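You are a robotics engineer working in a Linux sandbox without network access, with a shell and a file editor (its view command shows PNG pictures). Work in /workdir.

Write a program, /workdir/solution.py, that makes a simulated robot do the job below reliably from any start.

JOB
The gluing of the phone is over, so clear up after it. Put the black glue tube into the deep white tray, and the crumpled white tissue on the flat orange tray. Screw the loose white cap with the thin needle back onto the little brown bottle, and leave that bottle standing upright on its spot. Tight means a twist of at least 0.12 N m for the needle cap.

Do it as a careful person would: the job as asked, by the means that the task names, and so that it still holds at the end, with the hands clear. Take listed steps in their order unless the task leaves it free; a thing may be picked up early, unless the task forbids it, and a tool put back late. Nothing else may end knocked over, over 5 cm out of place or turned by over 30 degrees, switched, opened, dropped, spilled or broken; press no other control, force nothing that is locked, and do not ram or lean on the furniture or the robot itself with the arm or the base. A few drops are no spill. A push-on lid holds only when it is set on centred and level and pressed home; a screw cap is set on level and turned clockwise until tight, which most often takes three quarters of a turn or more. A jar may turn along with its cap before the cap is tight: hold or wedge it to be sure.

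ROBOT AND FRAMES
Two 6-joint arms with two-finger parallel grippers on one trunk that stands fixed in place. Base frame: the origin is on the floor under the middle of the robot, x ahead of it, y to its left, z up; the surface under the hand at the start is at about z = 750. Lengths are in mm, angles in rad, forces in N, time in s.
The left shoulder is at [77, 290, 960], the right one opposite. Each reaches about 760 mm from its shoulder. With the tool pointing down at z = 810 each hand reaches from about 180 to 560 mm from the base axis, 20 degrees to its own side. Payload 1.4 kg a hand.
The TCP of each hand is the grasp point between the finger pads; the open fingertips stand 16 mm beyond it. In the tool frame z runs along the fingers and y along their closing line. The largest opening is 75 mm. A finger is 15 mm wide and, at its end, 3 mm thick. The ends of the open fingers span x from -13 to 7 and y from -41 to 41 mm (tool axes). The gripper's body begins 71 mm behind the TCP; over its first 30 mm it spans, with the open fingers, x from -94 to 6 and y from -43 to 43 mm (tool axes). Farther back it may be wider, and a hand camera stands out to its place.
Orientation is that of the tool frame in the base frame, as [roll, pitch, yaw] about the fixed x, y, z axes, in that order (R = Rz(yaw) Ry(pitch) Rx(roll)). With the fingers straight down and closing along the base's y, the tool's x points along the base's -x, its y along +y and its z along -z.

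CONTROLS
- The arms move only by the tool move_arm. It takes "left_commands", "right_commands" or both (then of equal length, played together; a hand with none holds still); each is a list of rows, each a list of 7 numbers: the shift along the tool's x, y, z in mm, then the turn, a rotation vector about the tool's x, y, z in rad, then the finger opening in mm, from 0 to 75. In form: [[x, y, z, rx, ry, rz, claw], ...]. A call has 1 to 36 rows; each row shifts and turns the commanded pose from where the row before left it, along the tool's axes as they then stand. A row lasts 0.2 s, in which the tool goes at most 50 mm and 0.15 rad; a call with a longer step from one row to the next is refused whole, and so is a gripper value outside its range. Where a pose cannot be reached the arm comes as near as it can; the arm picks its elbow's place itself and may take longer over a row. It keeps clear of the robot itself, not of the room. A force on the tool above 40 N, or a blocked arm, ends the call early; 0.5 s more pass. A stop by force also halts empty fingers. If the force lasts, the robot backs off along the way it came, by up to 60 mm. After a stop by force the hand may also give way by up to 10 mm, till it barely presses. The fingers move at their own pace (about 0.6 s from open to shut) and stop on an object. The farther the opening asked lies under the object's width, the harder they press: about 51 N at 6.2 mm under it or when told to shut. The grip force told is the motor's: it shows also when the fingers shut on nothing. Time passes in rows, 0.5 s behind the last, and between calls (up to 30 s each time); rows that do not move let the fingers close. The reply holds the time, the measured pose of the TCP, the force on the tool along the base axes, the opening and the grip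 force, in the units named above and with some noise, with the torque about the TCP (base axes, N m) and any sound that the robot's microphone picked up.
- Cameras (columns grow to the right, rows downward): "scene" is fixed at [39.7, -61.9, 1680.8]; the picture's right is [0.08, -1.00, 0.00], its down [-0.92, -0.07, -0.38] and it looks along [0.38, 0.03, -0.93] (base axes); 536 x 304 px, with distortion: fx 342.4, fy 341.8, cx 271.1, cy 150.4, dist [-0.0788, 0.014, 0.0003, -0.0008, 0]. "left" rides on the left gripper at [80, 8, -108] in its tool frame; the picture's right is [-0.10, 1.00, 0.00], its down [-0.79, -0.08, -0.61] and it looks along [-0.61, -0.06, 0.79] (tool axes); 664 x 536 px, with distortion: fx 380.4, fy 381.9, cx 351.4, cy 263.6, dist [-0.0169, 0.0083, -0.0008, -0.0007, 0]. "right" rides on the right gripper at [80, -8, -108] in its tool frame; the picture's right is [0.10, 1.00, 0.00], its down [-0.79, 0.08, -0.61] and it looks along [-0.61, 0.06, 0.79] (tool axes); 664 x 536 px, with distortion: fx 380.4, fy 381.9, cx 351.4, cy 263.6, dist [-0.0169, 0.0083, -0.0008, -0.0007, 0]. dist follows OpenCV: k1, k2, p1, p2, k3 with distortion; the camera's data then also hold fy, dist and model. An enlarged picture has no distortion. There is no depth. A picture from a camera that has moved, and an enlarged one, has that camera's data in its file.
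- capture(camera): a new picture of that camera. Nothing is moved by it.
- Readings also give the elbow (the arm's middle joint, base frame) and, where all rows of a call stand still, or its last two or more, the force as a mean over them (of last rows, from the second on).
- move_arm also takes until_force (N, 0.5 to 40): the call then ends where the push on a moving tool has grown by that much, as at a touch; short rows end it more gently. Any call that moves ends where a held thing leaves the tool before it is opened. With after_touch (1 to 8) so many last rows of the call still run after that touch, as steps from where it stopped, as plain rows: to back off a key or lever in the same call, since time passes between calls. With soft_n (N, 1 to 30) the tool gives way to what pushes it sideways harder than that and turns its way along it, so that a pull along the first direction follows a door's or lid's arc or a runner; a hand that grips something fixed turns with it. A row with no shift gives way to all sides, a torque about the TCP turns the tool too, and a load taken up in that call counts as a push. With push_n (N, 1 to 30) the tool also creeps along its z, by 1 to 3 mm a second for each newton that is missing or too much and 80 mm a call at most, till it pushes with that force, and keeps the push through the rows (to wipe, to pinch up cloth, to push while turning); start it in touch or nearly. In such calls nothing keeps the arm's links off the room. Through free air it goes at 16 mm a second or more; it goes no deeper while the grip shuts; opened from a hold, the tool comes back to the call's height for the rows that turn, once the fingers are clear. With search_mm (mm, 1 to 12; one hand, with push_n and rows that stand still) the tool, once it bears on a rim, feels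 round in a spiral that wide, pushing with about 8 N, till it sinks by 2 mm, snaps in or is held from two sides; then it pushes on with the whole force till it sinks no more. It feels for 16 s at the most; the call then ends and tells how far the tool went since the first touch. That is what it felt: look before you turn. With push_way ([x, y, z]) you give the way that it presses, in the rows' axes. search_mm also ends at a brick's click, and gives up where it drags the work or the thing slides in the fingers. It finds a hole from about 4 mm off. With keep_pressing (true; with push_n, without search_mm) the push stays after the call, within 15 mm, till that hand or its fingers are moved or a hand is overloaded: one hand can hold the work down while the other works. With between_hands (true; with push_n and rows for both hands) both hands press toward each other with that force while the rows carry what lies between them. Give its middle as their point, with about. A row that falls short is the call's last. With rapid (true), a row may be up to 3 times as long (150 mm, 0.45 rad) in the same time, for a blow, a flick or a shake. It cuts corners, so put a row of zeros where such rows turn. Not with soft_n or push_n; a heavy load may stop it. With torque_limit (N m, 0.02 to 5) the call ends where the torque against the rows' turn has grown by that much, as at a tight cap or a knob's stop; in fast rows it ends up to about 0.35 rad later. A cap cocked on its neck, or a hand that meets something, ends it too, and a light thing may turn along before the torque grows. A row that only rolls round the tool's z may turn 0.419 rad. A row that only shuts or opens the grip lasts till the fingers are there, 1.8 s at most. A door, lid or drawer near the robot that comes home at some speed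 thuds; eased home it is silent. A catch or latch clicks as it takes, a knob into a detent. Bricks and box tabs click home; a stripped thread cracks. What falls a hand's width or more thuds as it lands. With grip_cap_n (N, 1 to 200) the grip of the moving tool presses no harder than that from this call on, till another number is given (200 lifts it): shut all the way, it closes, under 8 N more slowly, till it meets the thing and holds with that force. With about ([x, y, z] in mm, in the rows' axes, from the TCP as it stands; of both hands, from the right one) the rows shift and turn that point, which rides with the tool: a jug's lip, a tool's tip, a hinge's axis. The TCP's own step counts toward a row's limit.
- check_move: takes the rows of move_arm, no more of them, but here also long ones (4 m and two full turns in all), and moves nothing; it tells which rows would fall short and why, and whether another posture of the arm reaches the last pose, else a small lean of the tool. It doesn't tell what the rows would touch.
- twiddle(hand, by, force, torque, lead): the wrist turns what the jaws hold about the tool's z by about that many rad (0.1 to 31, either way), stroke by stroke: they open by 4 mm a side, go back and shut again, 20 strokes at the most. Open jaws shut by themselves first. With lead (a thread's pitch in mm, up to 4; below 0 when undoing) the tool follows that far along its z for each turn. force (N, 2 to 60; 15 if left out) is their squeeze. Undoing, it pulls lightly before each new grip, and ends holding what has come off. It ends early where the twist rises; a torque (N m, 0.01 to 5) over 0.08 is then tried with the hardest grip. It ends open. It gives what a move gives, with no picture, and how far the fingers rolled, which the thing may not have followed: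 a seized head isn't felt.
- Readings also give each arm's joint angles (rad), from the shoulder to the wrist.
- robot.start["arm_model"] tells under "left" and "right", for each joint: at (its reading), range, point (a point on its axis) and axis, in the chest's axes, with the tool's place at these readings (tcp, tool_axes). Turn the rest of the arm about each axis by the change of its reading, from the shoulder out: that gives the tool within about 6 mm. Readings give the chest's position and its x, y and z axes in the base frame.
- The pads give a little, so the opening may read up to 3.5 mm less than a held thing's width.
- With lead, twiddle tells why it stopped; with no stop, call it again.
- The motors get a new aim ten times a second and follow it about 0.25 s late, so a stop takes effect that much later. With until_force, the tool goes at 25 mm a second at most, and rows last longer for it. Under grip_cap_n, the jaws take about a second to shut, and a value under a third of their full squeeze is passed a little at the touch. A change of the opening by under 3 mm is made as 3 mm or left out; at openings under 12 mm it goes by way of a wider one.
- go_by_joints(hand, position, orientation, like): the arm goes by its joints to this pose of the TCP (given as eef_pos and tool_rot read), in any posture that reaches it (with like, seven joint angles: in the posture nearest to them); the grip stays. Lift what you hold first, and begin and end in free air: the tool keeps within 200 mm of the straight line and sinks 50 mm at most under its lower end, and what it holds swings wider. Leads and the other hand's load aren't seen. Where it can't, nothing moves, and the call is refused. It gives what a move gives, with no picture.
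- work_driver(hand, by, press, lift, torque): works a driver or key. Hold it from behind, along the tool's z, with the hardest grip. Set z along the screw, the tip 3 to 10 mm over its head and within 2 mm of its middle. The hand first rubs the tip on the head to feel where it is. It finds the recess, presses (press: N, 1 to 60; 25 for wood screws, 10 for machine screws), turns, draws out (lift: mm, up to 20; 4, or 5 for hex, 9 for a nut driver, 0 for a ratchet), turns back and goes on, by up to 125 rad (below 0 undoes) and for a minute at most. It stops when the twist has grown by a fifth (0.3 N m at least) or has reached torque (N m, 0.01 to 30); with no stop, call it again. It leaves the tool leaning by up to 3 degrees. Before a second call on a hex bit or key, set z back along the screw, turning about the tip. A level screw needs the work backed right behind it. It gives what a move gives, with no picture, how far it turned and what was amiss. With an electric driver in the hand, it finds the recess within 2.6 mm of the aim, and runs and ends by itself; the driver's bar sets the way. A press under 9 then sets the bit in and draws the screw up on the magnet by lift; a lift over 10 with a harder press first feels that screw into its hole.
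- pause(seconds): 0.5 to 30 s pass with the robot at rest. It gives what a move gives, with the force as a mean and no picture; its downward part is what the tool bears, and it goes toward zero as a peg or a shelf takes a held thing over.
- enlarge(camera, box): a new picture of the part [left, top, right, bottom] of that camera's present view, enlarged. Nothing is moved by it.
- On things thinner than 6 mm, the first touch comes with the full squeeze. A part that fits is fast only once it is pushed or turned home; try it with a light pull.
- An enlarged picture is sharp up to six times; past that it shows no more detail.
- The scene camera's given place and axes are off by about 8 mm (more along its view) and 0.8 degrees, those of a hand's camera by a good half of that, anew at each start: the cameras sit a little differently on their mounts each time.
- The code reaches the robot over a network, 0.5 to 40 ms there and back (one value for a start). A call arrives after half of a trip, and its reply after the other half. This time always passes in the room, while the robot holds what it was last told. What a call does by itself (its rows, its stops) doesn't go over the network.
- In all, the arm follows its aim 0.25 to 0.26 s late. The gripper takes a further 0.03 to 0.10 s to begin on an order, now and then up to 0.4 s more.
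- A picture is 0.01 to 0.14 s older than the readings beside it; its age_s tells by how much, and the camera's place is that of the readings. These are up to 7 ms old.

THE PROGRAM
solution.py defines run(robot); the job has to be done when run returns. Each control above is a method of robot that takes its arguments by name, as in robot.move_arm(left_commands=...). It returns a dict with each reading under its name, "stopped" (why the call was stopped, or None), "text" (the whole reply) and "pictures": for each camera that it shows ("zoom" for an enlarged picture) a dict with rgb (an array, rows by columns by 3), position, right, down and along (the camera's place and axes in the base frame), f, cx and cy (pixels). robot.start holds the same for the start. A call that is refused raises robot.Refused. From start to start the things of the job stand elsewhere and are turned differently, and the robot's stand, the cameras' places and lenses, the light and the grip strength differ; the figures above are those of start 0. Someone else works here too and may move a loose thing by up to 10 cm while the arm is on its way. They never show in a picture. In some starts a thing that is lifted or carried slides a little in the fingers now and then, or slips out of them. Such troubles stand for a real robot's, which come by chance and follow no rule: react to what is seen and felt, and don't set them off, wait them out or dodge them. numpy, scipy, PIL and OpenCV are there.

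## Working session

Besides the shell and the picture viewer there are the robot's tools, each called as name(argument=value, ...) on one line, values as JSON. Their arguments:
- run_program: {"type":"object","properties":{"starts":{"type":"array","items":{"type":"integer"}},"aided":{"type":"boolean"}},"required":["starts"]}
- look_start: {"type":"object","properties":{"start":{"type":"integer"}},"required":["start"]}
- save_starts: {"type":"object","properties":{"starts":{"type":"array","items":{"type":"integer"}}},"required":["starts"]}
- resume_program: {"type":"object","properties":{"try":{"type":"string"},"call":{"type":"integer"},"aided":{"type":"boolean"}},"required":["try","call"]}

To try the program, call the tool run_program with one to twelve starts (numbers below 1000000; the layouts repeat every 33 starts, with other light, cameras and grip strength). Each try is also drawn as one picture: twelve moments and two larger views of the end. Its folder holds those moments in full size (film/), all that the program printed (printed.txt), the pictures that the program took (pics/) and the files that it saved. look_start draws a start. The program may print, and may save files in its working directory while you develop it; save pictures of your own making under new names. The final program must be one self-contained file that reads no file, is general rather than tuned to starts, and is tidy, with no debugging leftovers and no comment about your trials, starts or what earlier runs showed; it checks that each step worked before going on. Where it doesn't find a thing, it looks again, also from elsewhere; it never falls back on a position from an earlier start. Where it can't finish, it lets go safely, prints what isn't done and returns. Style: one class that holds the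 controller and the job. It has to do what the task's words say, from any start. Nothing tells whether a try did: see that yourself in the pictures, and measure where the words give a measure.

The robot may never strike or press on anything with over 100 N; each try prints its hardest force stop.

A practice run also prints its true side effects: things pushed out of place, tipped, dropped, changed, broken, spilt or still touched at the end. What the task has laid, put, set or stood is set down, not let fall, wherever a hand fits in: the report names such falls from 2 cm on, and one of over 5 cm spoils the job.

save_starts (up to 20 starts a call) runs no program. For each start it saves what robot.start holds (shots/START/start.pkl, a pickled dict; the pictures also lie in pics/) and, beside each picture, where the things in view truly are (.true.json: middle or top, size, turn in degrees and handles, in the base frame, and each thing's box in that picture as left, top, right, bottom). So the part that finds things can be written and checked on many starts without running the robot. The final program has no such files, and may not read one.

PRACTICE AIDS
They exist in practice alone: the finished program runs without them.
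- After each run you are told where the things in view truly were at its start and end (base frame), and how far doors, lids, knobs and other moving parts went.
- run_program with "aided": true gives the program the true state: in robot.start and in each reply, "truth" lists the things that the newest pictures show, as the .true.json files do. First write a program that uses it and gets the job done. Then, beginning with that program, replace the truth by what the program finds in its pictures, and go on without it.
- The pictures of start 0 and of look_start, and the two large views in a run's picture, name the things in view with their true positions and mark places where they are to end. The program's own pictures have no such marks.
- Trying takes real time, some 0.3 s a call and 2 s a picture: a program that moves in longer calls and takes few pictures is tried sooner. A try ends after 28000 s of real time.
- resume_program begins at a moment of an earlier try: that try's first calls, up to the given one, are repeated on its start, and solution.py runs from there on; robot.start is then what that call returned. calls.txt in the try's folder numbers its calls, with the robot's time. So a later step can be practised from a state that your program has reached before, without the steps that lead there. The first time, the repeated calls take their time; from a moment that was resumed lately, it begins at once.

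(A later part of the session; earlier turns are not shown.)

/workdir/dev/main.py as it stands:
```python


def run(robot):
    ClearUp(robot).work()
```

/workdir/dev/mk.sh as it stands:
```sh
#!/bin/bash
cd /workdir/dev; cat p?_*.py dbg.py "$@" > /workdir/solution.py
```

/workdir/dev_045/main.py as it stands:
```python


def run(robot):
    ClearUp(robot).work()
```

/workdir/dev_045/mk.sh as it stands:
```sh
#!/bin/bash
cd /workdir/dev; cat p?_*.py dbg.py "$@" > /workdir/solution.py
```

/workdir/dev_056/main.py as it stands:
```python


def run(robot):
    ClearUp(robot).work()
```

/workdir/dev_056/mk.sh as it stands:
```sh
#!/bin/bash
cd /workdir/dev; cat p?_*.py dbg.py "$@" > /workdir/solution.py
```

run_program(starts=[209,210,211,212,213,214,215,216,217,218,219,220])

```text
start 209: the program ran to its end; ended at 369 s after 241 calls; force stops 0; side effects: none; picture: runs/059_start209/film.png
truly, at the start (base frame, mm): black glue tube middle [321.0, 116.0, 760.0], turned -154.0 degrees; white tray top [497.0, 38.0, 753.0], turned -93.0 degrees; crumpled tissue middle [262.0, 240.0, 758.0]; silicone parts tray middle [247.0, -14.0, 755.0], turned -89.0 degrees; needle bottle middle [318.0, -214.0, 774.0], turned -34.0 degrees; cap of the black glue tube middle [270.0, 146.0, 766.0], turned -154.0 degrees; needle cap middle [345.0, -63.0, 763.0], turned 93.0 degrees; power supply plug middle [455.0, 225.0, 783.0], turned 90.0 degrees; lid middle [538.0, -173.0, 860.0], turned -90.0 degrees; lid middle [340.0, 320.0, 782.0], turned 90.0 degrees; alcohol pad tin middle [455.0, -255.0, 757.0], turned 90.0 degrees; lid middle [552.0, -114.0, 831.0], turned -90.0 degrees; solder paste jar middle [340.0, 320.0, 767.0], turned 90.0 degrees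; white tray middle [497.0, 38.0, 766.0], turned -93.0 degrees; alcohol bottle middle [538.0, -173.0, 806.0], turned -90.0 degrees; power supply mains cord middle [481.0, 271.0, 763.0]
truly, at the end (base frame, mm): black glue tube middle [497.0, 35.0, 764.0], turned 144.0 degrees; white tray top [497.0, 38.0, 753.0], turned -93.0 degrees; crumpled tissue middle [245.0, -14.0, 766.0]; silicone parts tray middle [247.0, -14.0, 755.0], turned -89.0 degrees; needle bottle middle [314.0, -212.0, 774.0], turned 45.0 degrees; lid middle [340.0, 380.0, 782.0], turned 90.0 degrees; lid middle [340.0, 440.0, 782.0], turned 90.0 degrees; lid middle [340.0, 320.0, 782.0], turned 90.0 degrees; solder mask jar middle [340.0, 380.0, 767.0], turned 90.0 degrees; tip cleaner jar middle [340.0, 440.0, 767.0], turned 90.0 degrees; solder paste jar middle [340.0, 320.0, 767.0], turned 90.0 degrees; needle cap middle [331.0, -202.0, 798.0], turned -116.0 degrees; cleaning sponge middle [450.0, -350.0, 761.0]; bench power supply middle [487.0, 368.0, 803.0], turned 90.0 degrees; solder station plug middle [470.0, 505.0, 783.0], turned 90.0 degrees; toothbrush middle [445.0, -490.0, 758.0], turned 94.0 degrees
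truly, parts that move: focus knob turns from -150 (shut) to 150 (open) degrees: -0.8 at the start, -0.8 to -0.8 on the way, -0.8 at the end; fan switch slides from 0 (shut) to 6 (open) mm: 0 at the start, 0 to 0 on the way, 0 at the end; fan rotor turns from 0 (shut) to 360 (open) degrees: 0 at the start, 0 to 0 on the way, 0 at the end
Setback: the left arm does not reach [499.  40. 805.]
Setback: the left arm does not reach [499.  40. 808.]
Setback: the left arm does not reach [499.  40. 808.]
Done.

start 210: the program ran to its end; ended at 378 s after 241 calls; force stops 0; side effects: none; picture: runs/059_start210/film.png
truly, at the start (base frame, mm): black glue tube middle [321.0, 116.0, 760.0], turned -154.0 degrees; white tray top [521.0, 33.0, 753.0], turned 90.0 degrees; crumpled tissue middle [262.0, 240.0, 758.0]; silicone parts tray middle [220.0, -74.0, 755.0], turned -138.0 degrees; needle bottle middle [270.0, -188.0, 774.0], turned 50.0 degrees; cap of the black glue tube middle [270.0, 146.0, 766.0], turned -154.0 degrees; lid middle [538.0, -173.0, 860.0], turned -90.0 degrees; power supply plug middle [455.0, 225.0, 783.0], turned 90.0 degrees; alcohol pad tin middle [455.0, -255.0, 757.0], turned 90.0 degrees; needle cap middle [345.0, -63.0, 763.0], turned 93.0 degrees; lid middle [552.0, -114.0, 831.0], turned -90.0 degrees; alcohol bottle middle [538.0, -173.0, 806.0], turned -90.0 degrees; lid middle [340.0, 320.0, 782.0], turned 90.0 degrees; cleaning sponge middle [450.0, -350.0, 761.0]; big plastic cup middle [550.0, -239.0, 785.0], turned 90.0 degrees; solder paste jar middle [340.0, 320.0, 767.0], turned 90.0 degrees
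truly, at the end (base frame, mm): black glue tube middle [521.0, 36.0, 764.0], turned -42.0 degrees; white tray top [519.0, 33.0, 753.0], turned 90.0 degrees; crumpled tissue middle [272.0, -4.0, 767.0]; silicone parts tray middle [256.0, -11.0, 755.0], turned -136.0 degrees; needle bottle middle [270.0, -188.0, 774.0], turned 110.0 degrees; lid middle [340.0, 380.0, 782.0], turned 90.0 degrees; lid middle [340.0, 440.0, 782.0], turned 90.0 degrees; lid middle [340.0, 320.0, 782.0], turned 90.0 degrees; solder mask jar middle [340.0, 380.0, 767.0], turned 90.0 degrees; tip cleaner jar middle [340.0, 440.0, 767.0], turned 90.0 degrees; solder paste jar middle [340.0, 320.0, 767.0], turned 90.0 degrees; bench power supply middle [487.0, 368.0, 803.0], turned 90.0 degrees; needle cap middle [288.0, -179.0, 798.0], turned -121.0 degrees; solder station plug middle [470.0, 505.0, 783.0], turned 90.0 degrees; power supply plug middle [455.0, 225.0, 783.0], turned 90.0 degrees; cleaning sponge middle [450.0, -350.0, 761.0]
truly, parts that move: fan switch slides from 0 (shut) to 6 (open) mm: 0 at the start, 0 to 0 on the way, 0 at the end; lamp switch slides from 0 (shut) to 6 (open) mm: -0 at the start, -0 to -0 on the way, -0 at the end; holder jaw slides from 0 (shut) to 35 (open) mm: -0 at the start, -0 to -0 on the way, -0 at the end; fan rotor turns from 0 (shut) to 360 (open) degrees: 0 at the start, 0 to 0 on the way, 0 at the end
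Setback: the left arm fell short
Setback: the orange tray has been moved
Done.

start 211: the program ran to its end; ended at 505 s after 357 calls; force stops 0; side effects: none; picture: runs/059_start211/film.png
truly, at the start (base frame, mm): black glue tube middle [592.0, 137.0, 760.0], turned 161.0 degrees; white tray top [653.0, -34.0, 753.0], turned 42.0 degrees; crumpled tissue middle [638.0, 267.0, 758.0]; silicone parts tray middle [371.0, 114.0, 755.0], turned -70.0 degrees; needle bottle middle [372.0, -120.0, 774.0], turned -56.0 degrees; alcohol pad tin middle [424.0, -219.0, 757.0], turned 45.0 degrees; cleaning sponge middle [353.0, -283.0, 761.0]; cap of the black glue tube middle [577.0, 195.0, 766.0], turned 161.0 degrees; needle cap middle [482.0, -6.0, 763.0], turned 48.0 degrees; lid middle [541.0, -220.0, 860.0], turned -135.0 degrees; alcohol bottle middle [541.0, -220.0, 806.0], turned -135.0 degrees; big plastic cup middle [503.0, -275.0, 785.0], turned 45.0 degrees; small plastic cup middle [458.0, -317.0, 770.0], turned 45.0 degrees; lid middle [593.0, -188.0, 831.0], turned -135.0 degrees; toothbrush middle [251.0, -378.0, 758.0], turned 49.0 degrees; spare battery middle [399.0, -357.0, 752.0], turned 49.0 degrees
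truly, at the end (base frame, mm): black glue tube middle [648.0, -34.0, 764.0], turned 160.0 degrees; white tray top [650.0, -27.0, 753.0], turned 42.0 degrees; crumpled tissue middle [351.0, 116.0, 766.0]; silicone parts tray middle [352.0, 117.0, 755.0], turned -76.0 degrees; needle bottle middle [368.0, -129.0, 774.0], turned 13.0 degrees; toothbrush middle [251.0, -378.0, 758.0], turned 49.0 degrees; spare battery middle [307.0, -442.0, 752.0], turned 40.0 degrees; heating plate middle [170.0, -594.0, 790.0], turned 45.0 degrees; cleaning sponge middle [353.0, -283.0, 761.0]; spare battery middle [399.0, -357.0, 752.0], turned 49.0 degrees; small plastic cup middle [458.0, -317.0, 770.0], turned 45.0 degrees; alcohol pad tin middle [424.0, -219.0, 757.0], turned 45.0 degrees; needle cap middle [383.0, -115.0, 798.0], turned -105.0 degrees; job sheet middle [457.0, -585.0, 752.0], its own corners [[452.0, -672.0, 750.0], [539.0, -614.0, 752.0], [462.0, -497.0, 752.0], [375.0, -555.0, 752.0]], 100% lying open; big plastic cup middle [503.0, -275.0, 785.0], turned 45.0 degrees; lid middle [541.0, -220.0, 860.0], turned -135.0 degrees
truly, parts that move: holder jaw slides from 0 (shut) to 35 (open) mm: -0 at the start, -0 to -0 on the way, -0 at the end
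Setback: the cap sits aslant in the fingers
Done.

start 212: the program ran to its end; ended at 386 s after 251 calls; force stops 0; side effects: none; picture: runs/059_start212/film.png
truly, at the start (base frame, mm): black glue tube middle [321.0, 116.0, 760.0], turned -154.0 degrees; white tray top [521.0, 33.0, 753.0], turned 90.0 degrees; crumpled tissue middle [262.0, 240.0, 758.0]; silicone parts tray middle [253.0, -156.0, 755.0], turned 7.0 degrees; needle bottle middle [409.0, 1.0, 774.0], turned -95.0 degrees; cap of the black glue tube middle [270.0, 146.0, 766.0], turned -154.0 degrees; needle cap middle [345.0, -63.0, 763.0], turned 93.0 degrees; lid middle [538.0, -173.0, 860.0], turned -90.0 degrees; power supply plug middle [455.0, 225.0, 783.0], turned 90.0 degrees; lid middle [340.0, 320.0, 782.0], turned 90.0 degrees; lid middle [552.0, -114.0, 831.0], turned -90.0 degrees; alcohol pad tin middle [455.0, -255.0, 757.0], turned 90.0 degrees; solder paste jar middle [340.0, 320.0, 767.0], turned 90.0 degrees; alcohol bottle middle [538.0, -173.0, 806.0], turned -90.0 degrees; flux bottle middle [552.0, -114.0, 791.0], turned -90.0 degrees; power supply mains cord middle [481.0, 271.0, 763.0]
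truly, at the end (base frame, mm): black glue tube middle [531.0, 38.0, 764.0], turned -39.0 degrees; white tray top [524.0, 32.0, 753.0], turned 91.0 degrees; crumpled tissue middle [256.0, -159.0, 766.0]; silicone parts tray middle [253.0, -156.0, 755.0], turned 7.0 degrees; needle bottle middle [405.0, 4.0, 774.0], turned -146.0 degrees; lid middle [340.0, 380.0, 782.0], turned 90.0 degrees; lid middle [340.0, 440.0, 782.0], turned 90.0 degrees; lid middle [340.0, 320.0, 782.0], turned 90.0 degrees; solder mask jar middle [340.0, 380.0, 767.0], turned 90.0 degrees; tip cleaner jar middle [340.0, 440.0, 767.0], turned 90.0 degrees; solder paste jar middle [340.0, 320.0, 767.0], turned 90.0 degrees; bench power supply middle [487.0, 368.0, 803.0], turned 90.0 degrees; solder station plug middle [470.0, 505.0, 783.0], turned 90.0 degrees; cleaning sponge middle [450.0, -350.0, 761.0]; toothbrush middle [445.0, -490.0, 758.0], turned 94.0 degrees; power supply plug middle [455.0, 225.0, 783.0], turned 90.0 degrees
truly, parts that move: focus knob turns from -150 (shut) to 150 (open) degrees: -0.8 at the start, -0.8 to -0.8 on the way, -0.8 at the end; holder jaw slides from 0 (shut) to 35 (open) mm: -0 at the start, -0 to -0 on the way, -0 at the end; fan switch slides from 0 (shut) to 6 (open) mm: 0 at the start, 0 to 0 on the way, 0 at the end; fan rotor turns from 0 (shut) to 360 (open) degrees: 0 at the start, 0 to 0 on the way, 0 at the end
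Setback: the left arm does not reach [526.  39. 803.]
Done.

start 213: the program ran to its end; ended at 438 s after 285 calls; force stops 0; side effects: none; picture: runs/059_start213/film.png
truly, at the start (base frame, mm): black glue tube middle [321.0, 116.0, 760.0], turned -154.0 degrees; white tray top [521.0, 33.0, 753.0], turned 90.0 degrees; crumpled tissue middle [262.0, 240.0, 758.0]; silicone parts tray middle [186.0, -142.0, 755.0], turned 38.0 degrees; needle bottle middle [294.0, -232.0, 774.0], turned -129.0 degrees; cap of the black glue tube middle [270.0, 146.0, 766.0], turned -154.0 degrees; power supply plug middle [455.0, 225.0, 783.0], turned 90.0 degrees; lid middle [340.0, 320.0, 782.0], turned 90.0 degrees; needle cap middle [345.0, -63.0, 763.0], turned 93.0 degrees; solder paste jar middle [340.0, 320.0, 767.0], turned 90.0 degrees; power supply mains cord middle [481.0, 270.0, 763.0]; lid middle [538.0, -173.0, 860.0], turned -90.0 degrees; lid middle [340.0, 380.0, 782.0], turned 90.0 degrees; white tray middle [521.0, 33.0, 766.0], turned 90.0 degrees; solder mask jar middle [340.0, 380.0, 767.0], turned 90.0 degrees; test lead end middle [549.0, 174.0, 754.0], turned 90.0 degrees
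truly, at the end (base frame, mm): black glue tube middle [525.0, 39.0, 764.0], turned 1.0 degrees; white tray top [518.0, 33.0, 753.0], turned 90.0 degrees; crumpled tissue middle [272.0, -174.0, 766.0]; silicone parts tray middle [264.0, -175.0, 755.0], turned 39.0 degrees; needle bottle middle [291.0, -235.0, 774.0], turned -47.0 degrees; lid middle [340.0, 380.0, 782.0], turned 90.0 degrees; lid middle [340.0, 440.0, 782.0], turned 90.0 degrees; lid middle [340.0, 320.0, 782.0], turned 90.0 degrees; solder mask jar middle [340.0, 380.0, 767.0], turned 90.0 degrees; tip cleaner jar middle [340.0, 440.0, 767.0], turned 90.0 degrees; solder paste jar middle [340.0, 320.0, 767.0], turned 90.0 degrees; needle cap middle [309.0, -224.0, 798.0], turned -116.0 degrees; bench power supply middle [487.0, 368.0, 803.0], turned 90.0 degrees; solder station plug middle [470.0, 505.0, 783.0], turned 90.0 degrees; cleaning sponge middle [450.0, -350.0, 761.0]; toothbrush middle [445.0, -490.0, 758.0], turned 94.0 degrees
truly, parts that move: focus knob turns from -150 (shut) to 150 (open) degrees: -0.8 at the start, -0.8 to -0.8 on the way, -0.8 at the end; fan switch slides from 0 (shut) to 6 (open) mm: 0 at the start, 0 to 0 on the way, 0 at the end
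Setback: the left arm was stopped: stopped in row 9 (left hand): the held thing left the tool; the commanded pose is now the measured one
Setback: the glue tube has been moved
Done.

start 214: the program ran to its end; ended at 452 s after 311 calls; force stops 0; side effects: none; picture: runs/059_start214/film.png
truly, at the start (base frame, mm): black glue tube middle [321.0, 116.0, 760.0], turned -154.0 degrees; white tray top [521.0, 33.0, 753.0], turned 90.0 degrees; crumpled tissue middle [262.0, 240.0, 758.0]; silicone parts tray middle [250.0, -50.0, 755.0], turned -55.0 degrees; needle bottle middle [285.0, -171.0, 774.0], turned -108.0 degrees; cap of the black glue tube middle [270.0, 146.0, 766.0], turned -154.0 degrees; needle cap middle [345.0, -63.0, 763.0], turned 93.0 degrees; lid middle [538.0, -173.0, 860.0], turned -90.0 degrees; power supply plug middle [455.0, 225.0, 783.0], turned 90.0 degrees; lid middle [552.0, -114.0, 831.0], turned -90.0 degrees; alcohol pad tin middle [455.0, -255.0, 757.0], turned 90.0 degrees; alcohol bottle middle [538.0, -173.0, 806.0], turned -90.0 degrees; lid middle [340.0, 320.0, 782.0], turned 90.0 degrees; solder paste jar middle [340.0, 320.0, 767.0], turned 90.0 degrees; flux bottle middle [552.0, -114.0, 791.0], turned -90.0 degrees; big plastic cup middle [550.0, -239.0, 785.0], turned 90.0 degrees
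truly, at the end (base frame, mm): black glue tube middle [517.0, 55.0, 764.0], turned -35.0 degrees; white tray top [520.0, 33.0, 753.0], turned 90.0 degrees; crumpled tissue middle [249.0, -47.0, 766.0]; silicone parts tray middle [250.0, -50.0, 755.0], turned -55.0 degrees; needle bottle middle [282.0, -174.0, 774.0], turned -77.0 degrees; lid middle [340.0, 440.0, 782.0], turned 90.0 degrees; lid middle [340.0, 380.0, 782.0], turned 90.0 degrees; lid middle [340.0, 320.0, 782.0], turned 90.0 degrees; tip cleaner jar middle [340.0, 440.0, 767.0], turned 90.0 degrees; solder mask jar middle [340.0, 380.0, 767.0], turned 90.0 degrees; solder paste jar middle [340.0, 320.0, 767.0], turned 90.0 degrees; needle cap middle [302.0, -169.0, 798.0], turned -134.0 degrees; cleaning sponge middle [450.0, -350.0, 761.0]; toothbrush middle [445.0, -490.0, 758.0], turned 94.0 degrees; bench power supply middle [487.0, 368.0, 803.0], turned 90.0 degrees; solder station plug middle [470.0, 505.0, 783.0], turned 90.0 degrees
truly, parts that move: focus knob turns from -150 (shut) to 150 (open) degrees: -0.8 at the start, -0.8 to -0.8 on the way, -0.8 at the end; holder jaw slides from 0 (shut) to 35 (open) mm: -0 at the start, -0 to -0 on the way, -0 at the end; fan switch slides from 0 (shut) to 6 (open) mm: 0 at the start, 0 to 0 on the way, 0 at the end; fan rotor turns from 0 (shut) to 360 (open) degrees: 0 at the start, 0 to 0 on the way, 0 at the end
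Setback: the cap is not seen on the bottle
Done.

start 215: the program ran to its end; ended at 340 s after 260 calls; force stops 0; side effects: none; picture: runs/059_start215/film.png
truly, at the start (base frame, mm): black glue tube middle [321.0, 116.0, 760.0], turned -154.0 degrees; white tray top [521.0, 33.0, 753.0], turned 90.0 degrees; crumpled tissue middle [262.0, 240.0, 758.0]; silicone parts tray middle [225.0, -111.0, 755.0], turned 125.0 degrees; needle bottle middle [364.0, -144.0, 774.0], turned 59.0 degrees; cap of the black glue tube middle [270.0, 146.0, 766.0], turned -154.0 degrees; needle cap middle [345.0, -63.0, 763.0], turned 93.0 degrees; power supply plug middle [455.0, 225.0, 783.0], turned 90.0 degrees; lid middle [538.0, -173.0, 860.0], turned -90.0 degrees; lid middle [340.0, 320.0, 782.0], turned 90.0 degrees; alcohol pad tin middle [455.0, -255.0, 757.0], turned 90.0 degrees; lid middle [552.0, -114.0, 831.0], turned -90.0 degrees; solder paste jar middle [340.0, 320.0, 767.0], turned 90.0 degrees; alcohol bottle middle [538.0, -173.0, 806.0], turned -90.0 degrees; power supply mains cord middle [481.0, 271.0, 763.0]; white tray middle [521.0, 33.0, 766.0], turned 90.0 degrees
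truly, at the end (base frame, mm): black glue tube middle [520.0, 41.0, 764.0], turned -43.0 degrees; white tray top [521.0, 33.0, 753.0], turned 90.0 degrees; crumpled tissue middle [225.0, -115.0, 766.0]; silicone parts tray middle [225.0, -111.0, 755.0], turned 125.0 degrees; needle bottle middle [357.0, -148.0, 774.0], turned 144.0 degrees; lid middle [340.0, 380.0, 782.0], turned 90.0 degrees; lid middle [340.0, 440.0, 782.0], turned 90.0 degrees; lid middle [340.0, 320.0, 782.0], turned 90.0 degrees; solder mask jar middle [340.0, 380.0, 767.0], turned 90.0 degrees; tip cleaner jar middle [340.0, 440.0, 767.0], turned 90.0 degrees; solder paste jar middle [340.0, 320.0, 767.0], turned 90.0 degrees; cleaning sponge middle [450.0, -350.0, 761.0]; bench power supply middle [487.0, 368.0, 803.0], turned 90.0 degrees; solder station plug middle [470.0, 505.0, 783.0], turned 90.0 degrees; toothbrush middle [445.0, -490.0, 758.0], turned 94.0 degrees; needle cap middle [372.0, -134.0, 798.0], turned -104.0 degrees
truly, parts that move: focus knob turns from -150 (shut) to 150 (open) degrees: -0.8 at the start, -0.8 to -0.8 on the way, -0.8 at the end; fan switch slides from 0 (shut) to 6 (open) mm: 0 at the start, 0 to 0 on the way, 0 at the end; holder jaw slides from 0 (shut) to 35 (open) mm: -0 at the start, -0 to -0 on the way, -0 at the end; fan rotor turns from 0 (shut) to 360 (open) degrees: 0 at the start, 0 to 0 on the way, 0 at the end
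Done.

start 216: the program ran to its end; ended at 434 s after 329 calls; force stops 0; side effects: needle bottle tipped; needle bottle was pushed out of place; picture: runs/059_start216/film.png
truly, at the start (base frame, mm): black glue tube middle [321.0, 116.0, 760.0], turned -154.0 degrees; white tray top [521.0, 33.0, 753.0], turned 90.0 degrees; crumpled tissue middle [262.0, 240.0, 758.0]; silicone parts tray middle [218.0, -124.0, 755.0], turned 134.0 degrees; needle bottle middle [407.0, -189.0, 774.0], turned -124.0 degrees; cap of the black glue tube middle [270.0, 146.0, 766.0], turned -154.0 degrees; needle cap middle [345.0, -63.0, 763.0], turned 93.0 degrees; lid middle [538.0, -173.0, 860.0], turned -90.0 degrees; power supply plug middle [455.0, 225.0, 783.0], turned 90.0 degrees; alcohol pad tin middle [455.0, -255.0, 757.0], turned 90.0 degrees; lid middle [340.0, 320.0, 782.0], turned 90.0 degrees; lid middle [552.0, -114.0, 831.0], turned -90.0 degrees; alcohol bottle middle [538.0, -173.0, 806.0], turned -90.0 degrees; solder paste jar middle [340.0, 320.0, 767.0], turned 90.0 degrees; white tray middle [521.0, 33.0, 766.0], turned 90.0 degrees; cleaning sponge middle [450.0, -350.0, 761.0]
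truly, at the end (base frame, mm): black glue tube middle [523.0, 40.0, 764.0], turned -42.0 degrees; white tray top [521.0, 33.0, 753.0], turned 90.0 degrees; crumpled tissue middle [221.0, -131.0, 766.0]; silicone parts tray middle [218.0, -124.0, 755.0], turned 133.0 degrees; needle bottle middle [357.0, -155.0, 765.0], turned -132.0 degrees; lid middle [340.0, 440.0, 782.0], turned 90.0 degrees; lid middle [340.0, 380.0, 782.0], turned 90.0 degrees; lid middle [340.0, 320.0, 782.0], turned 90.0 degrees; tip cleaner jar middle [340.0, 440.0, 767.0], turned 90.0 degrees; solder mask jar middle [340.0, 380.0, 767.0], turned 90.0 degrees; solder paste jar middle [340.0, 320.0, 767.0], turned 90.0 degrees; cleaning sponge middle [450.0, -350.0, 761.0]; toothbrush middle [445.0, -490.0, 758.0], turned 94.0 degrees; bench power supply middle [487.0, 368.0, 803.0], turned 90.0 degrees; solder station plug middle [470.0, 505.0, 783.0], turned 90.0 degrees; alcohol pad tin middle [455.0, -255.0, 757.0], turned 90.0 degrees
truly, parts that move: voltage dial turns from 0 (shut) to 180 (open) degrees: 0 at the start, 0 to 0 on the way, 0 at the end; fan switch slides from 0 (shut) to 6 (open) mm: 0 at the start, 0 to 0 on the way, 0 at the end; fan rotor turns from 0 (shut) to 360 (open) degrees: 0 at the start, 0 to 0 on the way, 0 at the end; focus knob turns from -150 (shut) to 150 (open) degrees: -0.8 at the start, -0.8 to -0.8 on the way, -0.8 at the end
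Setback: the bottle is no longer where it was
Setback: the bottle has been moved
Setback: the bottle has been moved
Setback: the bottle has been moved
Setback: the bottle has been moved
Setback: the bottle has been moved
Setback: the bottle has been moved
Setback: the bottle has been moved
Setback: the bottle has been moved
Setback: the bottle has been moved
Setback: the bottle has been moved
Setback: the bottle has been moved
Not done: the cap is not tight on the standing bottle

start 217: the program ran to its end; ended at 410 s after 311 calls; force stops 0; side effects: none; picture: runs/059_start217/film.png
truly, at the start (base frame, mm): black glue tube middle [371.0, 116.0, 760.0], turned -154.0 degrees; white tray top [556.0, 54.0, 753.0], turned 97.0 degrees; crumpled tissue middle [312.0, 240.0, 758.0]; silicone parts tray middle [265.0, -85.0, 755.0], turned 116.0 degrees; needle bottle middle [440.0, -193.0, 774.0], turned 42.0 degrees; cap of the black glue tube middle [320.0, 146.0, 766.0], turned -154.0 degrees; needle cap middle [395.0, -63.0, 763.0], turned 93.0 degrees; lid middle [588.0, -173.0, 860.0], turned -90.0 degrees; power supply plug middle [505.0, 225.0, 783.0], turned 90.0 degrees; lid middle [390.0, 320.0, 782.0], turned 90.0 degrees; alcohol pad tin middle [505.0, -255.0, 757.0], turned 90.0 degrees; lid middle [602.0, -114.0, 831.0], turned -90.0 degrees; solder paste jar middle [390.0, 320.0, 767.0], turned 90.0 degrees; alcohol bottle middle [588.0, -173.0, 806.0], turned -90.0 degrees; flux bottle middle [602.0, -114.0, 791.0], turned -90.0 degrees; white tray middle [556.0, 54.0, 766.0], turned 97.0 degrees
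truly, at the end (base frame, mm): black glue tube middle [560.0, 61.0, 764.0], turned -143.0 degrees; white tray top [551.0, 53.0, 753.0], turned 98.0 degrees; crumpled tissue middle [265.0, -89.0, 766.0]; silicone parts tray middle [265.0, -85.0, 755.0], turned 116.0 degrees; needle bottle middle [433.0, -198.0, 774.0], turned 123.0 degrees; lid middle [390.0, 320.0, 782.0], turned 90.0 degrees; solder mask jar middle [390.0, 380.0, 767.0], turned 90.0 degrees; solder paste jar middle [390.0, 320.0, 767.0], turned 90.0 degrees; needle cap middle [447.0, -183.0, 798.0], turned -101.0 degrees; cleaning sponge middle [500.0, -350.0, 761.0]; toothbrush middle [495.0, -490.0, 758.0], turned 94.0 degrees; alcohol pad tin middle [505.0, -255.0, 757.0], turned 90.0 degrees; power supply plug middle [505.0, 225.0, 783.0], turned 90.0 degrees; power supply mains cord middle [531.0, 271.0, 763.0]; spare battery middle [585.0, -370.0, 752.0], turned 94.0 degrees; spare battery middle [580.0, -495.0, 752.0], turned 85.0 degrees
truly, parts that move: focus knob turns from -150 (shut) to 150 (open) degrees: -0.8 at the start, -0.8 to -0.8 on the way, -0.8 at the end; fan switch slides from 0 (shut) to 6 (open) mm: 0 at the start, 0 to 0 on the way, 0 at the end; fan rotor turns from 0 (shut) to 360 (open) degrees: 0 at the start, 0 to 0 on the way, 0 at the end
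Setback: the left arm was stopped: stopped in row 4 (left hand): the held thing left the tool; the commanded pose is now the measured one
Done.

start 218: the program ran to its end; ended at 560 s after 368 calls; force stops 0; side effects: none; picture: runs/059_start218/film.png
truly, at the start (base frame, mm): black glue tube middle [592.0, 137.0, 760.0], turned 161.0 degrees; white tray top [675.0, -62.0, 753.0], turned 45.0 degrees; crumpled tissue middle [638.0, 267.0, 758.0]; silicone parts tray middle [374.0, 115.0, 755.0], turned 167.0 degrees; needle bottle middle [391.0, -56.0, 774.0], turned 89.0 degrees; cap of the black glue tube middle [577.0, 195.0, 766.0], turned 161.0 degrees; alcohol pad tin middle [424.0, -219.0, 757.0], turned 45.0 degrees; cleaning sponge middle [353.0, -283.0, 761.0]; needle cap middle [482.0, -6.0, 763.0], turned 48.0 degrees; lid middle [541.0, -220.0, 860.0], turned -135.0 degrees; alcohol bottle middle [541.0, -220.0, 806.0], turned -135.0 degrees; big plastic cup middle [503.0, -275.0, 785.0], turned 45.0 degrees; small plastic cup middle [458.0, -317.0, 770.0], turned 45.0 degrees; lid middle [593.0, -188.0, 831.0], turned -135.0 degrees; toothbrush middle [251.0, -378.0, 758.0], turned 49.0 degrees; spare battery middle [399.0, -357.0, 752.0], turned 49.0 degrees
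truly, at the end (base frame, mm): black glue tube middle [659.0, -75.0, 764.0], turned -34.0 degrees; white tray top [675.0, -62.0, 753.0], turned 45.0 degrees; crumpled tissue middle [382.0, 108.0, 766.0]; silicone parts tray middle [374.0, 115.0, 755.0], turned 167.0 degrees; needle bottle middle [391.0, -53.0, 774.0], turned 50.0 degrees; toothbrush middle [251.0, -378.0, 758.0], turned 49.0 degrees; spare battery middle [307.0, -442.0, 752.0], turned 40.0 degrees; heating plate middle [170.0, -594.0, 790.0], turned 45.0 degrees; cleaning sponge middle [353.0, -283.0, 761.0]; spare battery middle [399.0, -357.0, 752.0], turned 49.0 degrees; small plastic cup middle [458.0, -317.0, 770.0], turned 45.0 degrees; alcohol pad tin middle [424.0, -219.0, 757.0], turned 45.0 degrees; big plastic cup middle [503.0, -275.0, 785.0], turned 45.0 degrees; job sheet middle [457.0, -585.0, 752.0], its own corners [[452.0, -672.0, 750.0], [539.0, -614.0, 752.0], [462.0, -497.0, 752.0], [375.0, -555.0, 752.0]], 100% lying open; lid middle [541.0, -220.0, 860.0], turned -135.0 degrees; mouse pad middle [515.0, -538.0, 751.0], turned 45.0 degrees
truly, parts that move: holder jaw slides from 0 (shut) to 35 (open) mm: -0 at the start, -0 to -0 on the way, -0 at the end; fan switch slides from 0 (shut) to 6 (open) mm: 0 at the start, 0 to 0 on the way, 0 at the end
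Setback: the cap sits aslant in the fingers
Setback: the cap is not seen on the bottle
Done.

start 219: the program ran to its end; ended at 332 s after 220 calls; force stops 0; side effects: none; picture: runs/059_start219/film.png
truly, at the start (base frame, mm): black glue tube middle [321.0, 166.0, 760.0], turned -154.0 degrees; white tray top [521.0, 83.0, 753.0], turned 90.0 degrees; crumpled tissue middle [262.0, 290.0, 758.0]; silicone parts tray middle [232.0, 28.0, 755.0], turned 147.0 degrees; needle bottle middle [409.0, -128.0, 774.0], turned -6.0 degrees; power supply plug middle [455.0, 275.0, 783.0], turned 90.0 degrees; cap of the black glue tube middle [270.0, 196.0, 766.0], turned -154.0 degrees; needle cap middle [345.0, -13.0, 763.0], turned 93.0 degrees; lid middle [538.0, -123.0, 860.0], turned -90.0 degrees; lid middle [340.0, 370.0, 782.0], turned 90.0 degrees; power supply mains cord middle [481.0, 320.0, 763.0]; lid middle [552.0, -64.0, 831.0], turned -90.0 degrees; alcohol pad tin middle [455.0, -205.0, 757.0], turned 90.0 degrees; solder paste jar middle [340.0, 370.0, 767.0], turned 90.0 degrees; alcohol bottle middle [538.0, -123.0, 806.0], turned -90.0 degrees; test lead end middle [549.0, 224.0, 754.0], turned 90.0 degrees
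truly, at the end (base frame, mm): black glue tube middle [521.0, 96.0, 764.0], turned -33.0 degrees; white tray top [521.0, 83.0, 753.0], turned 90.0 degrees; crumpled tissue middle [230.0, 26.0, 766.0]; silicone parts tray middle [232.0, 28.0, 755.0], turned 147.0 degrees; needle bottle middle [405.0, -129.0, 774.0], turned 81.0 degrees; lid middle [340.0, 430.0, 782.0], turned 90.0 degrees; lid middle [340.0, 370.0, 782.0], turned 90.0 degrees; lid middle [340.0, 490.0, 782.0], turned 90.0 degrees; solder mask jar middle [340.0, 430.0, 767.0], turned 90.0 degrees; solder paste jar middle [340.0, 370.0, 767.0], turned 90.0 degrees; tip cleaner jar middle [340.0, 490.0, 767.0], turned 90.0 degrees; toothbrush middle [445.0, -440.0, 758.0], turned 94.0 degrees; cleaning sponge middle [450.0, -300.0, 761.0]; bench power supply middle [487.0, 418.0, 803.0], turned 90.0 degrees; power supply plug middle [455.0, 275.0, 783.0], turned 90.0 degrees; solder station plug middle [470.0, 555.0, 783.0], turned 90.0 degrees
truly, parts that move: focus knob turns from -150 (shut) to 150 (open) degrees: -0.8 at the start, -0.8 to -0.8 on the way, -0.8 at the end; voltage dial turns from 0 (shut) to 180 (open) degrees: 0 at the start, 0 to 0 on the way, 0 at the end; middle left parts cabinet drawer slides from 0 (shut) to 125 (open) mm: 0 at the start, 0 to 0 on the way, 0 at the end; fan switch slides from 0 (shut) to 6 (open) mm: 0 at the start, 0 to 0 on the way, 0 at the end; fan rotor turns from 0 (shut) to 360 (open) degrees: 0 at the start, 0 to 0 on the way, 0 at the end
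Done.

start 220: the program ran to its end; ended at 457 s after 289 calls; force stops 0; side effects: none; picture: runs/059_start220/film.png
truly, at the start (base frame, mm): black glue tube middle [592.0, 137.0, 760.0], turned 161.0 degrees; white tray top [675.0, -62.0, 753.0], turned 45.0 degrees; crumpled tissue middle [638.0, 267.0, 758.0]; silicone parts tray middle [320.0, 68.0, 755.0], turned 76.0 degrees; needle bottle middle [452.0, -67.0, 774.0], turned -6.0 degrees; alcohol pad tin middle [424.0, -219.0, 757.0], turned 45.0 degrees; cleaning sponge middle [353.0, -283.0, 761.0]; lid middle [541.0, -220.0, 860.0], turned -135.0 degrees; alcohol bottle middle [541.0, -220.0, 806.0], turned -135.0 degrees; big plastic cup middle [503.0, -275.0, 785.0], turned 45.0 degrees; needle cap middle [482.0, -6.0, 763.0], turned 48.0 degrees; small plastic cup middle [458.0, -317.0, 770.0], turned 45.0 degrees; lid middle [593.0, -188.0, 831.0], turned -135.0 degrees; spare battery middle [399.0, -357.0, 752.0], turned 49.0 degrees; flux bottle middle [593.0, -188.0, 791.0], turned -135.0 degrees; toothbrush middle [251.0, -378.0, 758.0], turned 49.0 degrees
truly, at the end (base frame, mm): black glue tube middle [663.0, -68.0, 764.0], turned -106.0 degrees; white tray top [675.0, -62.0, 753.0], turned 45.0 degrees; crumpled tissue middle [318.0, 72.0, 766.0]; silicone parts tray middle [319.0, 68.0, 755.0], turned 76.0 degrees; needle bottle middle [451.0, -67.0, 774.0], turned 80.0 degrees; toothbrush middle [251.0, -378.0, 758.0], turned 49.0 degrees; spare battery middle [307.0, -442.0, 752.0], turned 40.0 degrees; heating plate middle [170.0, -594.0, 790.0], turned 45.0 degrees; cleaning sponge middle [353.0, -283.0, 761.0]; spare battery middle [399.0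, -357.0, 752.0], turned 49.0 degrees; small plastic cup middle [458.0, -317.0, 770.0], turned 45.0 degrees; alcohol pad tin middle [424.0, -219.0, 757.0], turned 45.0 degrees; big plastic cup middle [503.0, -275.0, 785.0], turned 45.0 degrees; job sheet middle [457.0, -585.0, 752.0], its own corners [[452.0, -672.0, 750.0], [539.0, -614.0, 752.0], [462.0, -497.0, 752.0], [375.0, -555.0, 752.0]], 100% lying open; lid middle [541.0, -220.0, 860.0], turned -135.0 degrees; mouse pad middle [515.0, -538.0, 751.0], turned 45.0 degrees
truly, parts that move: holder jaw slides from 0 (shut) to 35 (open) mm: -0 at the start, -0 to -0 on the way, -0 at the end; fan switch slides from 0 (shut) to 6 (open) mm: 0 at the start, 0 to 0 on the way, 0 at the end
Setback: the left arm does not reach [582. 137. 792.]
Setback: the cap sits aslant in the fingers
Done.
```

View /workdir/runs/059_start216/film.png

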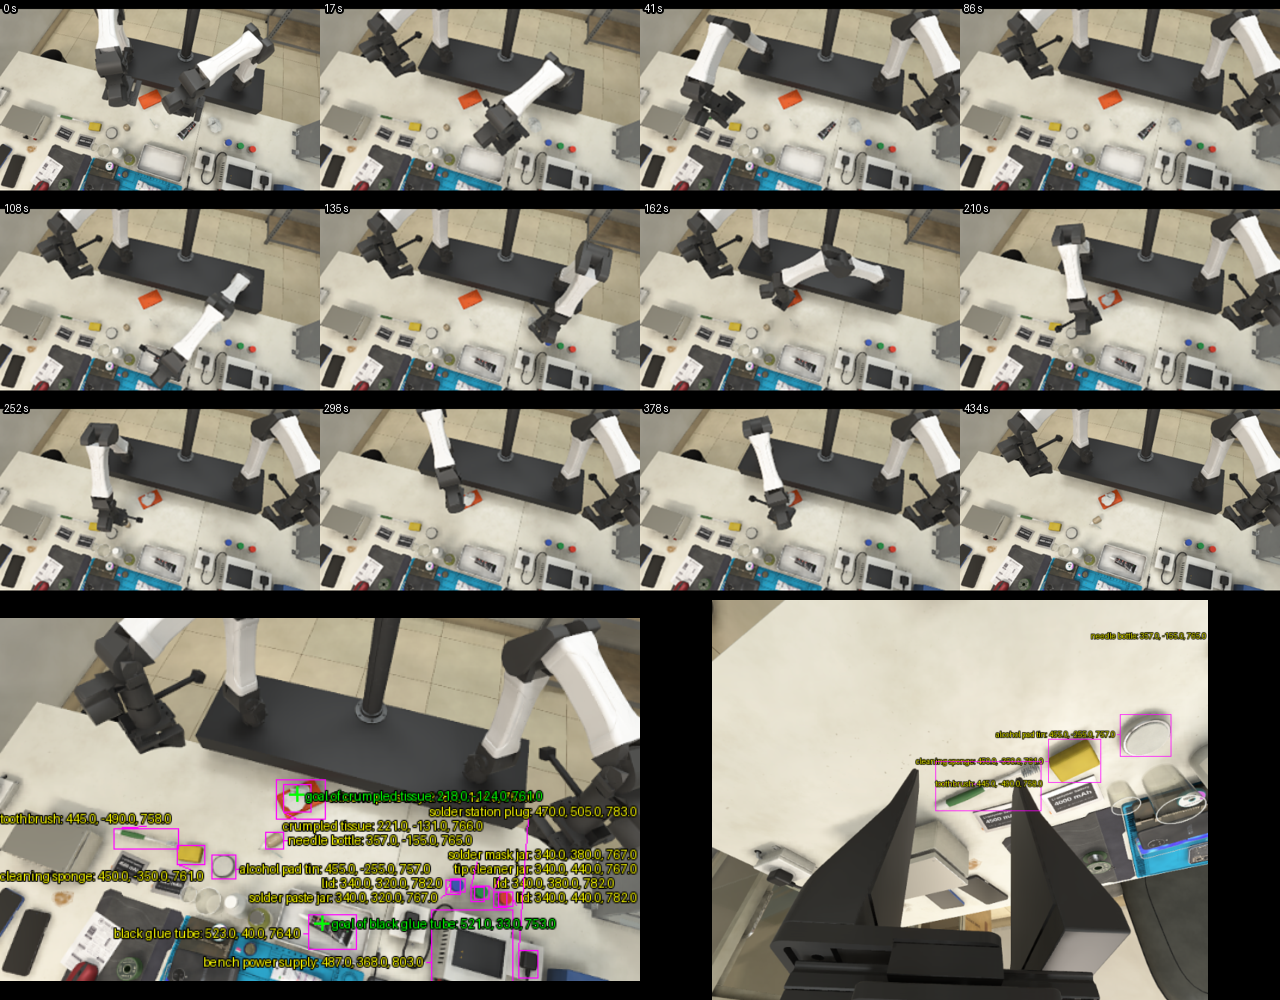

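```bash
cd /workdir; ls runs/059_start216 runs/059_start216/film; ls runs/059_start216/pics | grep png | tr '\n' ' '; awk '$1>135 && $1<245 {printf "%s:%s:%s  ", $1,$2,substr($4,1,4)}' runs/059_start216/calls.txt
```

```text
runs/059_start216:
calls.txt
film
film.png
pics
printed.txt
solution.py

runs/059_start216/film:
00_0s.png
01_17s.png
02_41s.png
03_86s.png
04_108s.png
05_135s.png
06_162s.png
07_210s.png
08_252s.png
09_298s.png
10_378s.png
11_434s.png
000_left.png 000_right.png 000_scene.png 001_left.png 002_right.png 006_left.png 008_left.png 011_left.png 013_left.png 016_left.png 017_zoom.png 019_left.png 020_zoom.png 021_zoom.png 022_zoom.png 025_left.png 027_left.png 028_zoom.png 029_zoom.png 032_left.png 036_right.png 038_right.png 041_right.png 042_zoom.png 043_zoom.png 045_right.png 048_right.png 049_zoom.png 051_right.png 053_right.png 056_right.png 058_right.png 062_left.png 065_left.png 077_left.png 078_zoom.png 091_left.png 092_left.png 094_left.png 095_zoom.png 098_left.png 099_zoom.png 111_left.png 113_left.png 115_left.png 116_zoom.png 118_left.png 119_zoom.png 122_left.png 135_left.png 136_zoom.png 137_zoom.png 138_left.png 142_zoom.png 144_zoom.png 146_zoom.png 152_zoom.png 156_zoom.png 159_zoom.png 163_zoom.png 170_zoom.png 174_zoom.png 176_zoom.png 188_zoom.png 190_zoom.png 192_zoom.png 196_zoom.png 202_zoom.png 208_zoom.png 211_zoom.png 213_zoom.png 220_zoom.png 225_zoom.png 227_right.png 228_zoom.png 229_zoom.png 231_right.png 232_zoom.png 234_right.png 236_right.png 238_right.png 244_left.png 246_left.png 248_left.png 250_left.png 253_left.png 255_left.png 256_zoom.png 258_left.png 260_left.png 262_left.png 266_right.png 268_right.png 269_zoom.png 270_zoom.png 272_right.png 274_right.png 275_zoom.png 277_right.png 279_right.png 280_zoom.png 282_right.png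 285_right.png 286_zoom.png 288_right.png 289_zoom.png 290_zoom.png 293_zoom.png 295_right.png 296_zoom.png 297_zoom.png 301_zoom.png 303_right.png 307_zoom.png 309_right.png 310_zoom.png 314_zoom.png 316_right.png 317_zoom.png 321_zoom.png 324_right.png 328_zoom.png 330_right.png 334_zoom.png 336_right.png 340_zoom.png 342_right.png 346_zoom.png 348_right.png 353_zoom.png 355_right.png 356_zoom.png 360_zoom.png 362_right.png 136:198.7:enla  137:200.0:move  138:201.1:move  139:202.1:move  140:202.1:enla  141:203.4:move  142:204.3:move  143:205.5:move  144:206.6:move  145:207.5:move  146:208.4:move  147:208.5:enla  148:209.8:move  149:210.7:move  150:210.7:enla  151:212.1:move  152:212.1:enla  153:214.9:move  154:222.6:move  155:223.9:move  156:224.7:go_b  157:225.4:go_b  158:226.5:move  159:227.7:move  160:228.6:move  161:236.0:move  162:236.0:enla  163:237.4:move  164:237.4:enla  165:238.4:move  166:238.4:enla  167:239.4:move  168:240.6:move  169:241.7:move  170:241.7:enla  171:244.4:move  172:252.1:move  173:252.8:move  174:253.6:go_b  175:253.6:enla  176:254.4:go_b  177:255.5:move  178:256.6:move  179:257.6:move  180:264.4:move  181:264.4:enla  182:265.8:move  183:265.8:enla  184:266.8:move  185:266.8:enla  186:267.8:move  187:269.0:move  188:269.9:move  189:270.8:move  190:271.9:move  191:273.1:move  192:273.1:enla  193:275.4:move  194:282.7:move  195:283.4:go_b  196:283.4:enla  197:285.0:move  198:285.0:capt  199:285.1:enla  200:285.1:enla  201:290.4:move  202:290.4:capt  203:290.4:enla  204:292.6:move  205:292.6:capt  206:294.8:move  207:294.8:capt  208:296.9:move  209:297.0:capt  210:297.8:go_b  211:298.9:move  212:302.7:move  213:305.0:move  214:305.0:capt  215:307.0:move  216:307.0:capt  217:310.1:move  218:310.2:capt  219:313.1:move  220:313.1:capt  221:317.1:move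  222:317.1:capt  223:320.1:move  224:320.1:capt  225:320.1:enla  226:322.1:move  227:322.1:capt  228:325.4:move  229:325.5:capt  230:329.6:move  231:329.6:capt  232:333.0:move  233:335.3:move  234:335.3:capt  235:337.3:move  236:337.3:capt  237:337.3:enla  238:337.4:enla  239:340.6:move  240:340.6:capt  241:343.5:move  242:343.5:capt  243:343.6:enla  244:347.6:move  
```

```bash
cd /workdir; cat > mont.py <<'EOF'
import sys,cv2,numpy as np,glob
d=sys.argv[1]; ims=[]
for n in sys.argv[2:]:
    f=glob.glob(f'runs/{d}/pics/{int(n):03d}_*.png')[0]; im=cv2.resize(cv2.imread(f),(400,323),interpolation=cv2.INTER_AREA)
    cv2.putText(im,n,(5,20),0,.7,(0,0,255),2); ims.append(im)
while len(ims)%4: ims.append(ims[0]*0)
cv2.imwrite('/tmp/m.png',np.vstack([np.hstack(ims[i:i+4]) for i in range(0,len(ims),4)]))
EOF
python3 mont.py 059_start216 170 174 176 188 190 192 196 202 208 211 220 225
```

```text
(no output)
```

View /tmp/m.png

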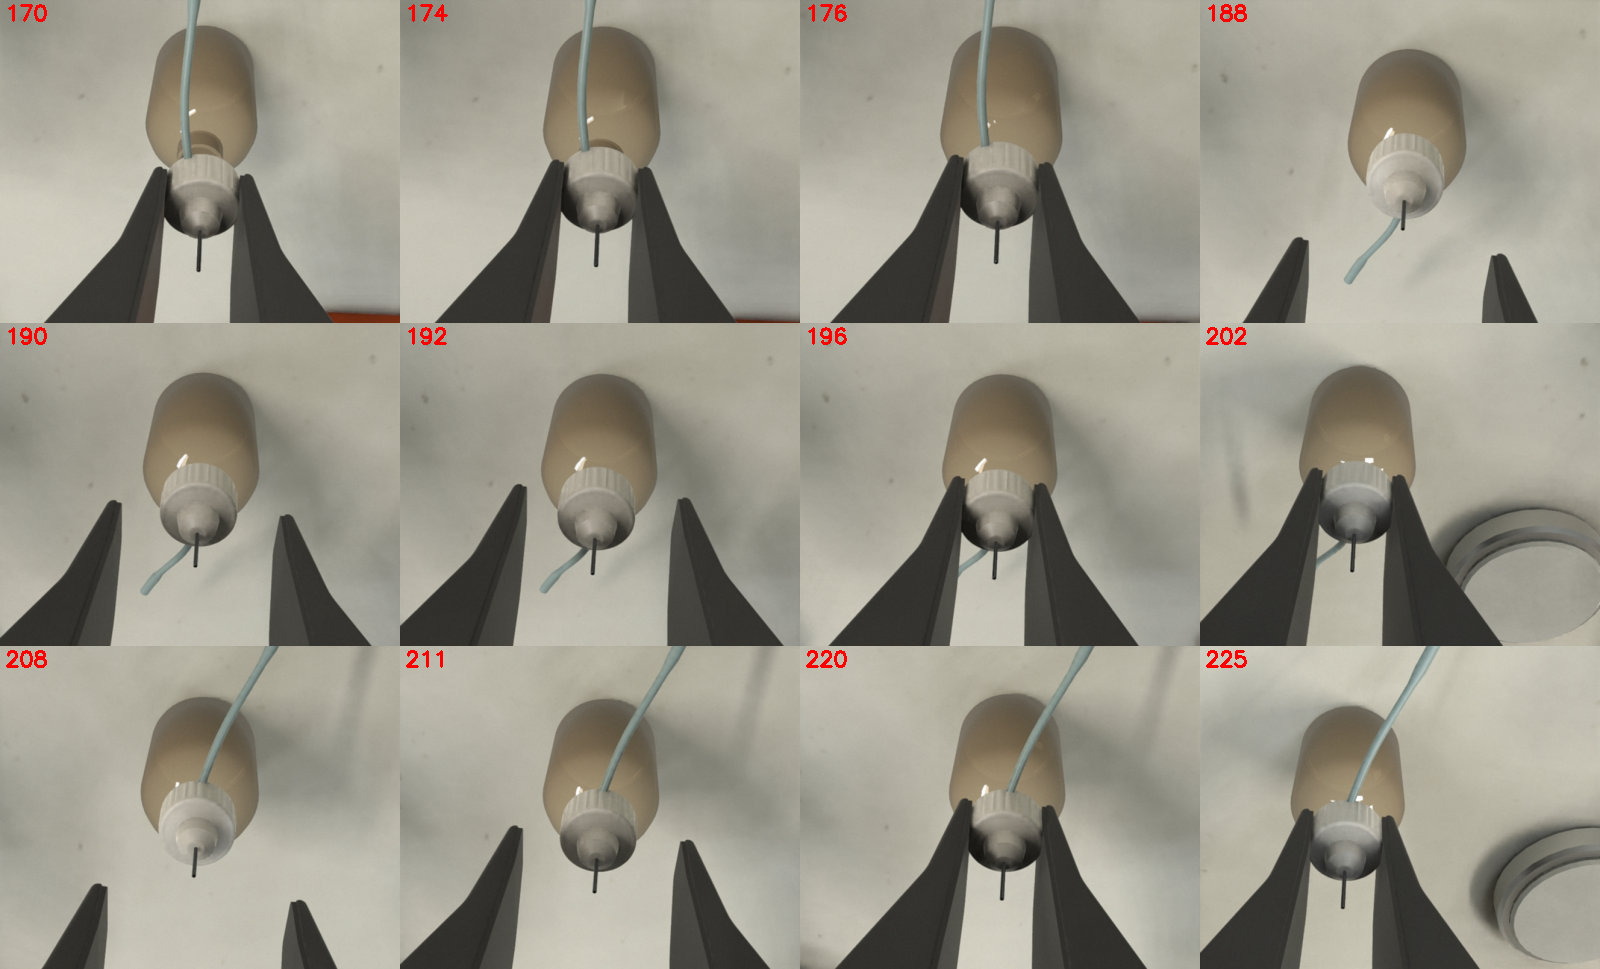

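```bash
cd /workdir; cat runs/059_start216/pics/225_zoom.json | head -c 700; echo; for s in 214 218; do echo == $s; ls runs/059_start$s/pics | grep png | sed 's/.png//;s/_zoom/z/;s/_left/L/;s/_right/R/' | awk '$0+0>125' | tr '\n' ' '; echo; done; python3 mont.py 059_start216 225 227 231 234
```

```text
{"position": [381.2, -118.2, 923.0], "right": [0.9937, -0.107, 0.034], "down": [-0.1066, -0.8044, 0.5845], "along": [-0.0352, -0.5845, -0.8107], "f": 918.1, "cx": 266.9, "cy": 352.6, "age_s": 0.034}
== 214
126L 127L 128z 129z 133z 135z 137z 143z 152z 156z 161z 165z 170z 172z 184z 186z 188z 192z 198z 204z 207z 209z 217z 222z 229L 230z 231z 234L 235z 236z 238L 240L 242L 243z 245L 246z 248L 251L 252z 253z 256R 257z 258z 260R 262R 264R 267R 268z 269z 270z 272R 274R 276R 278R 281z 283z 285z 290z 294z 296z 300z 303z 322z 337z 347z 
== 218
127R 140R 141R 145L 147L 160L 173L 174L 177z 179z 181z 186z 191z 205z 207z 209z 214z 224z 227z 234z 240z 244z 246z 257z 259z 261z 270z 274z 276z 280z 293L 295L 297L 299L 301L 303L 305L 307L 311R 312z 314R 316R 318R 320R 322R 324R 325z 326z 327z 330R 332R 333z 335z 337z 340z 348z 352z 359z 361z 363z 371z 373z 375z 378z 399z 408z 
```

View /tmp/m.png

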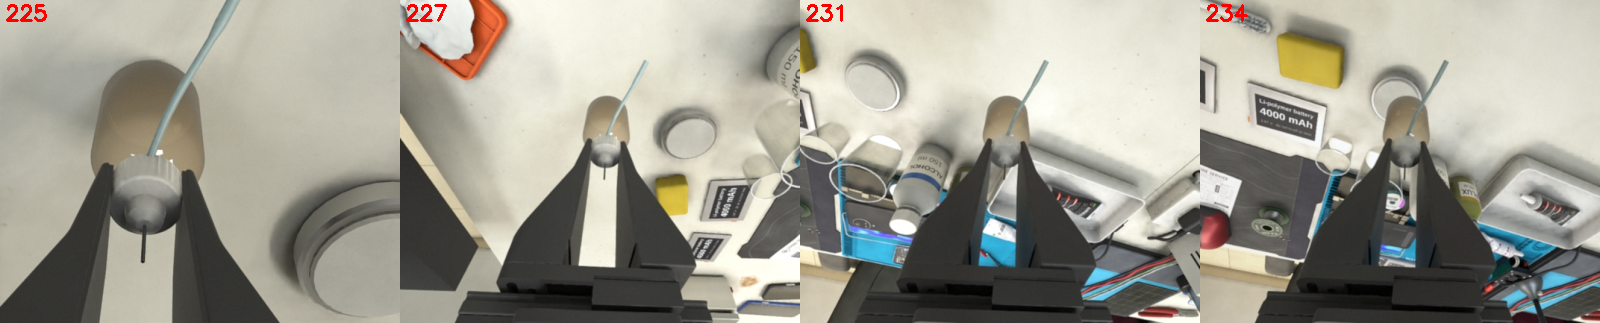

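```bash
cd /workdir; dev/mk.sh main.py; python3 mont.py 059_start214 204 207 209 217 222 281 283 285 >/dev/null; cp /tmp/m.png /tmp/m1.png; python3 mont.py 059_start218 261 270 274 276 280 335 337 340; python3 -c "
import cv2,numpy as np
cv2.imwrite('/tmp/m.png',cv2.resize(np.vstack([cv2.imread('/tmp/m1.png'),cv2.imread('/tmp/m.png')]),None,fx=.8,fy=.8,interpolation=cv2.INTER_AREA))"
```

```text
(no output)
```

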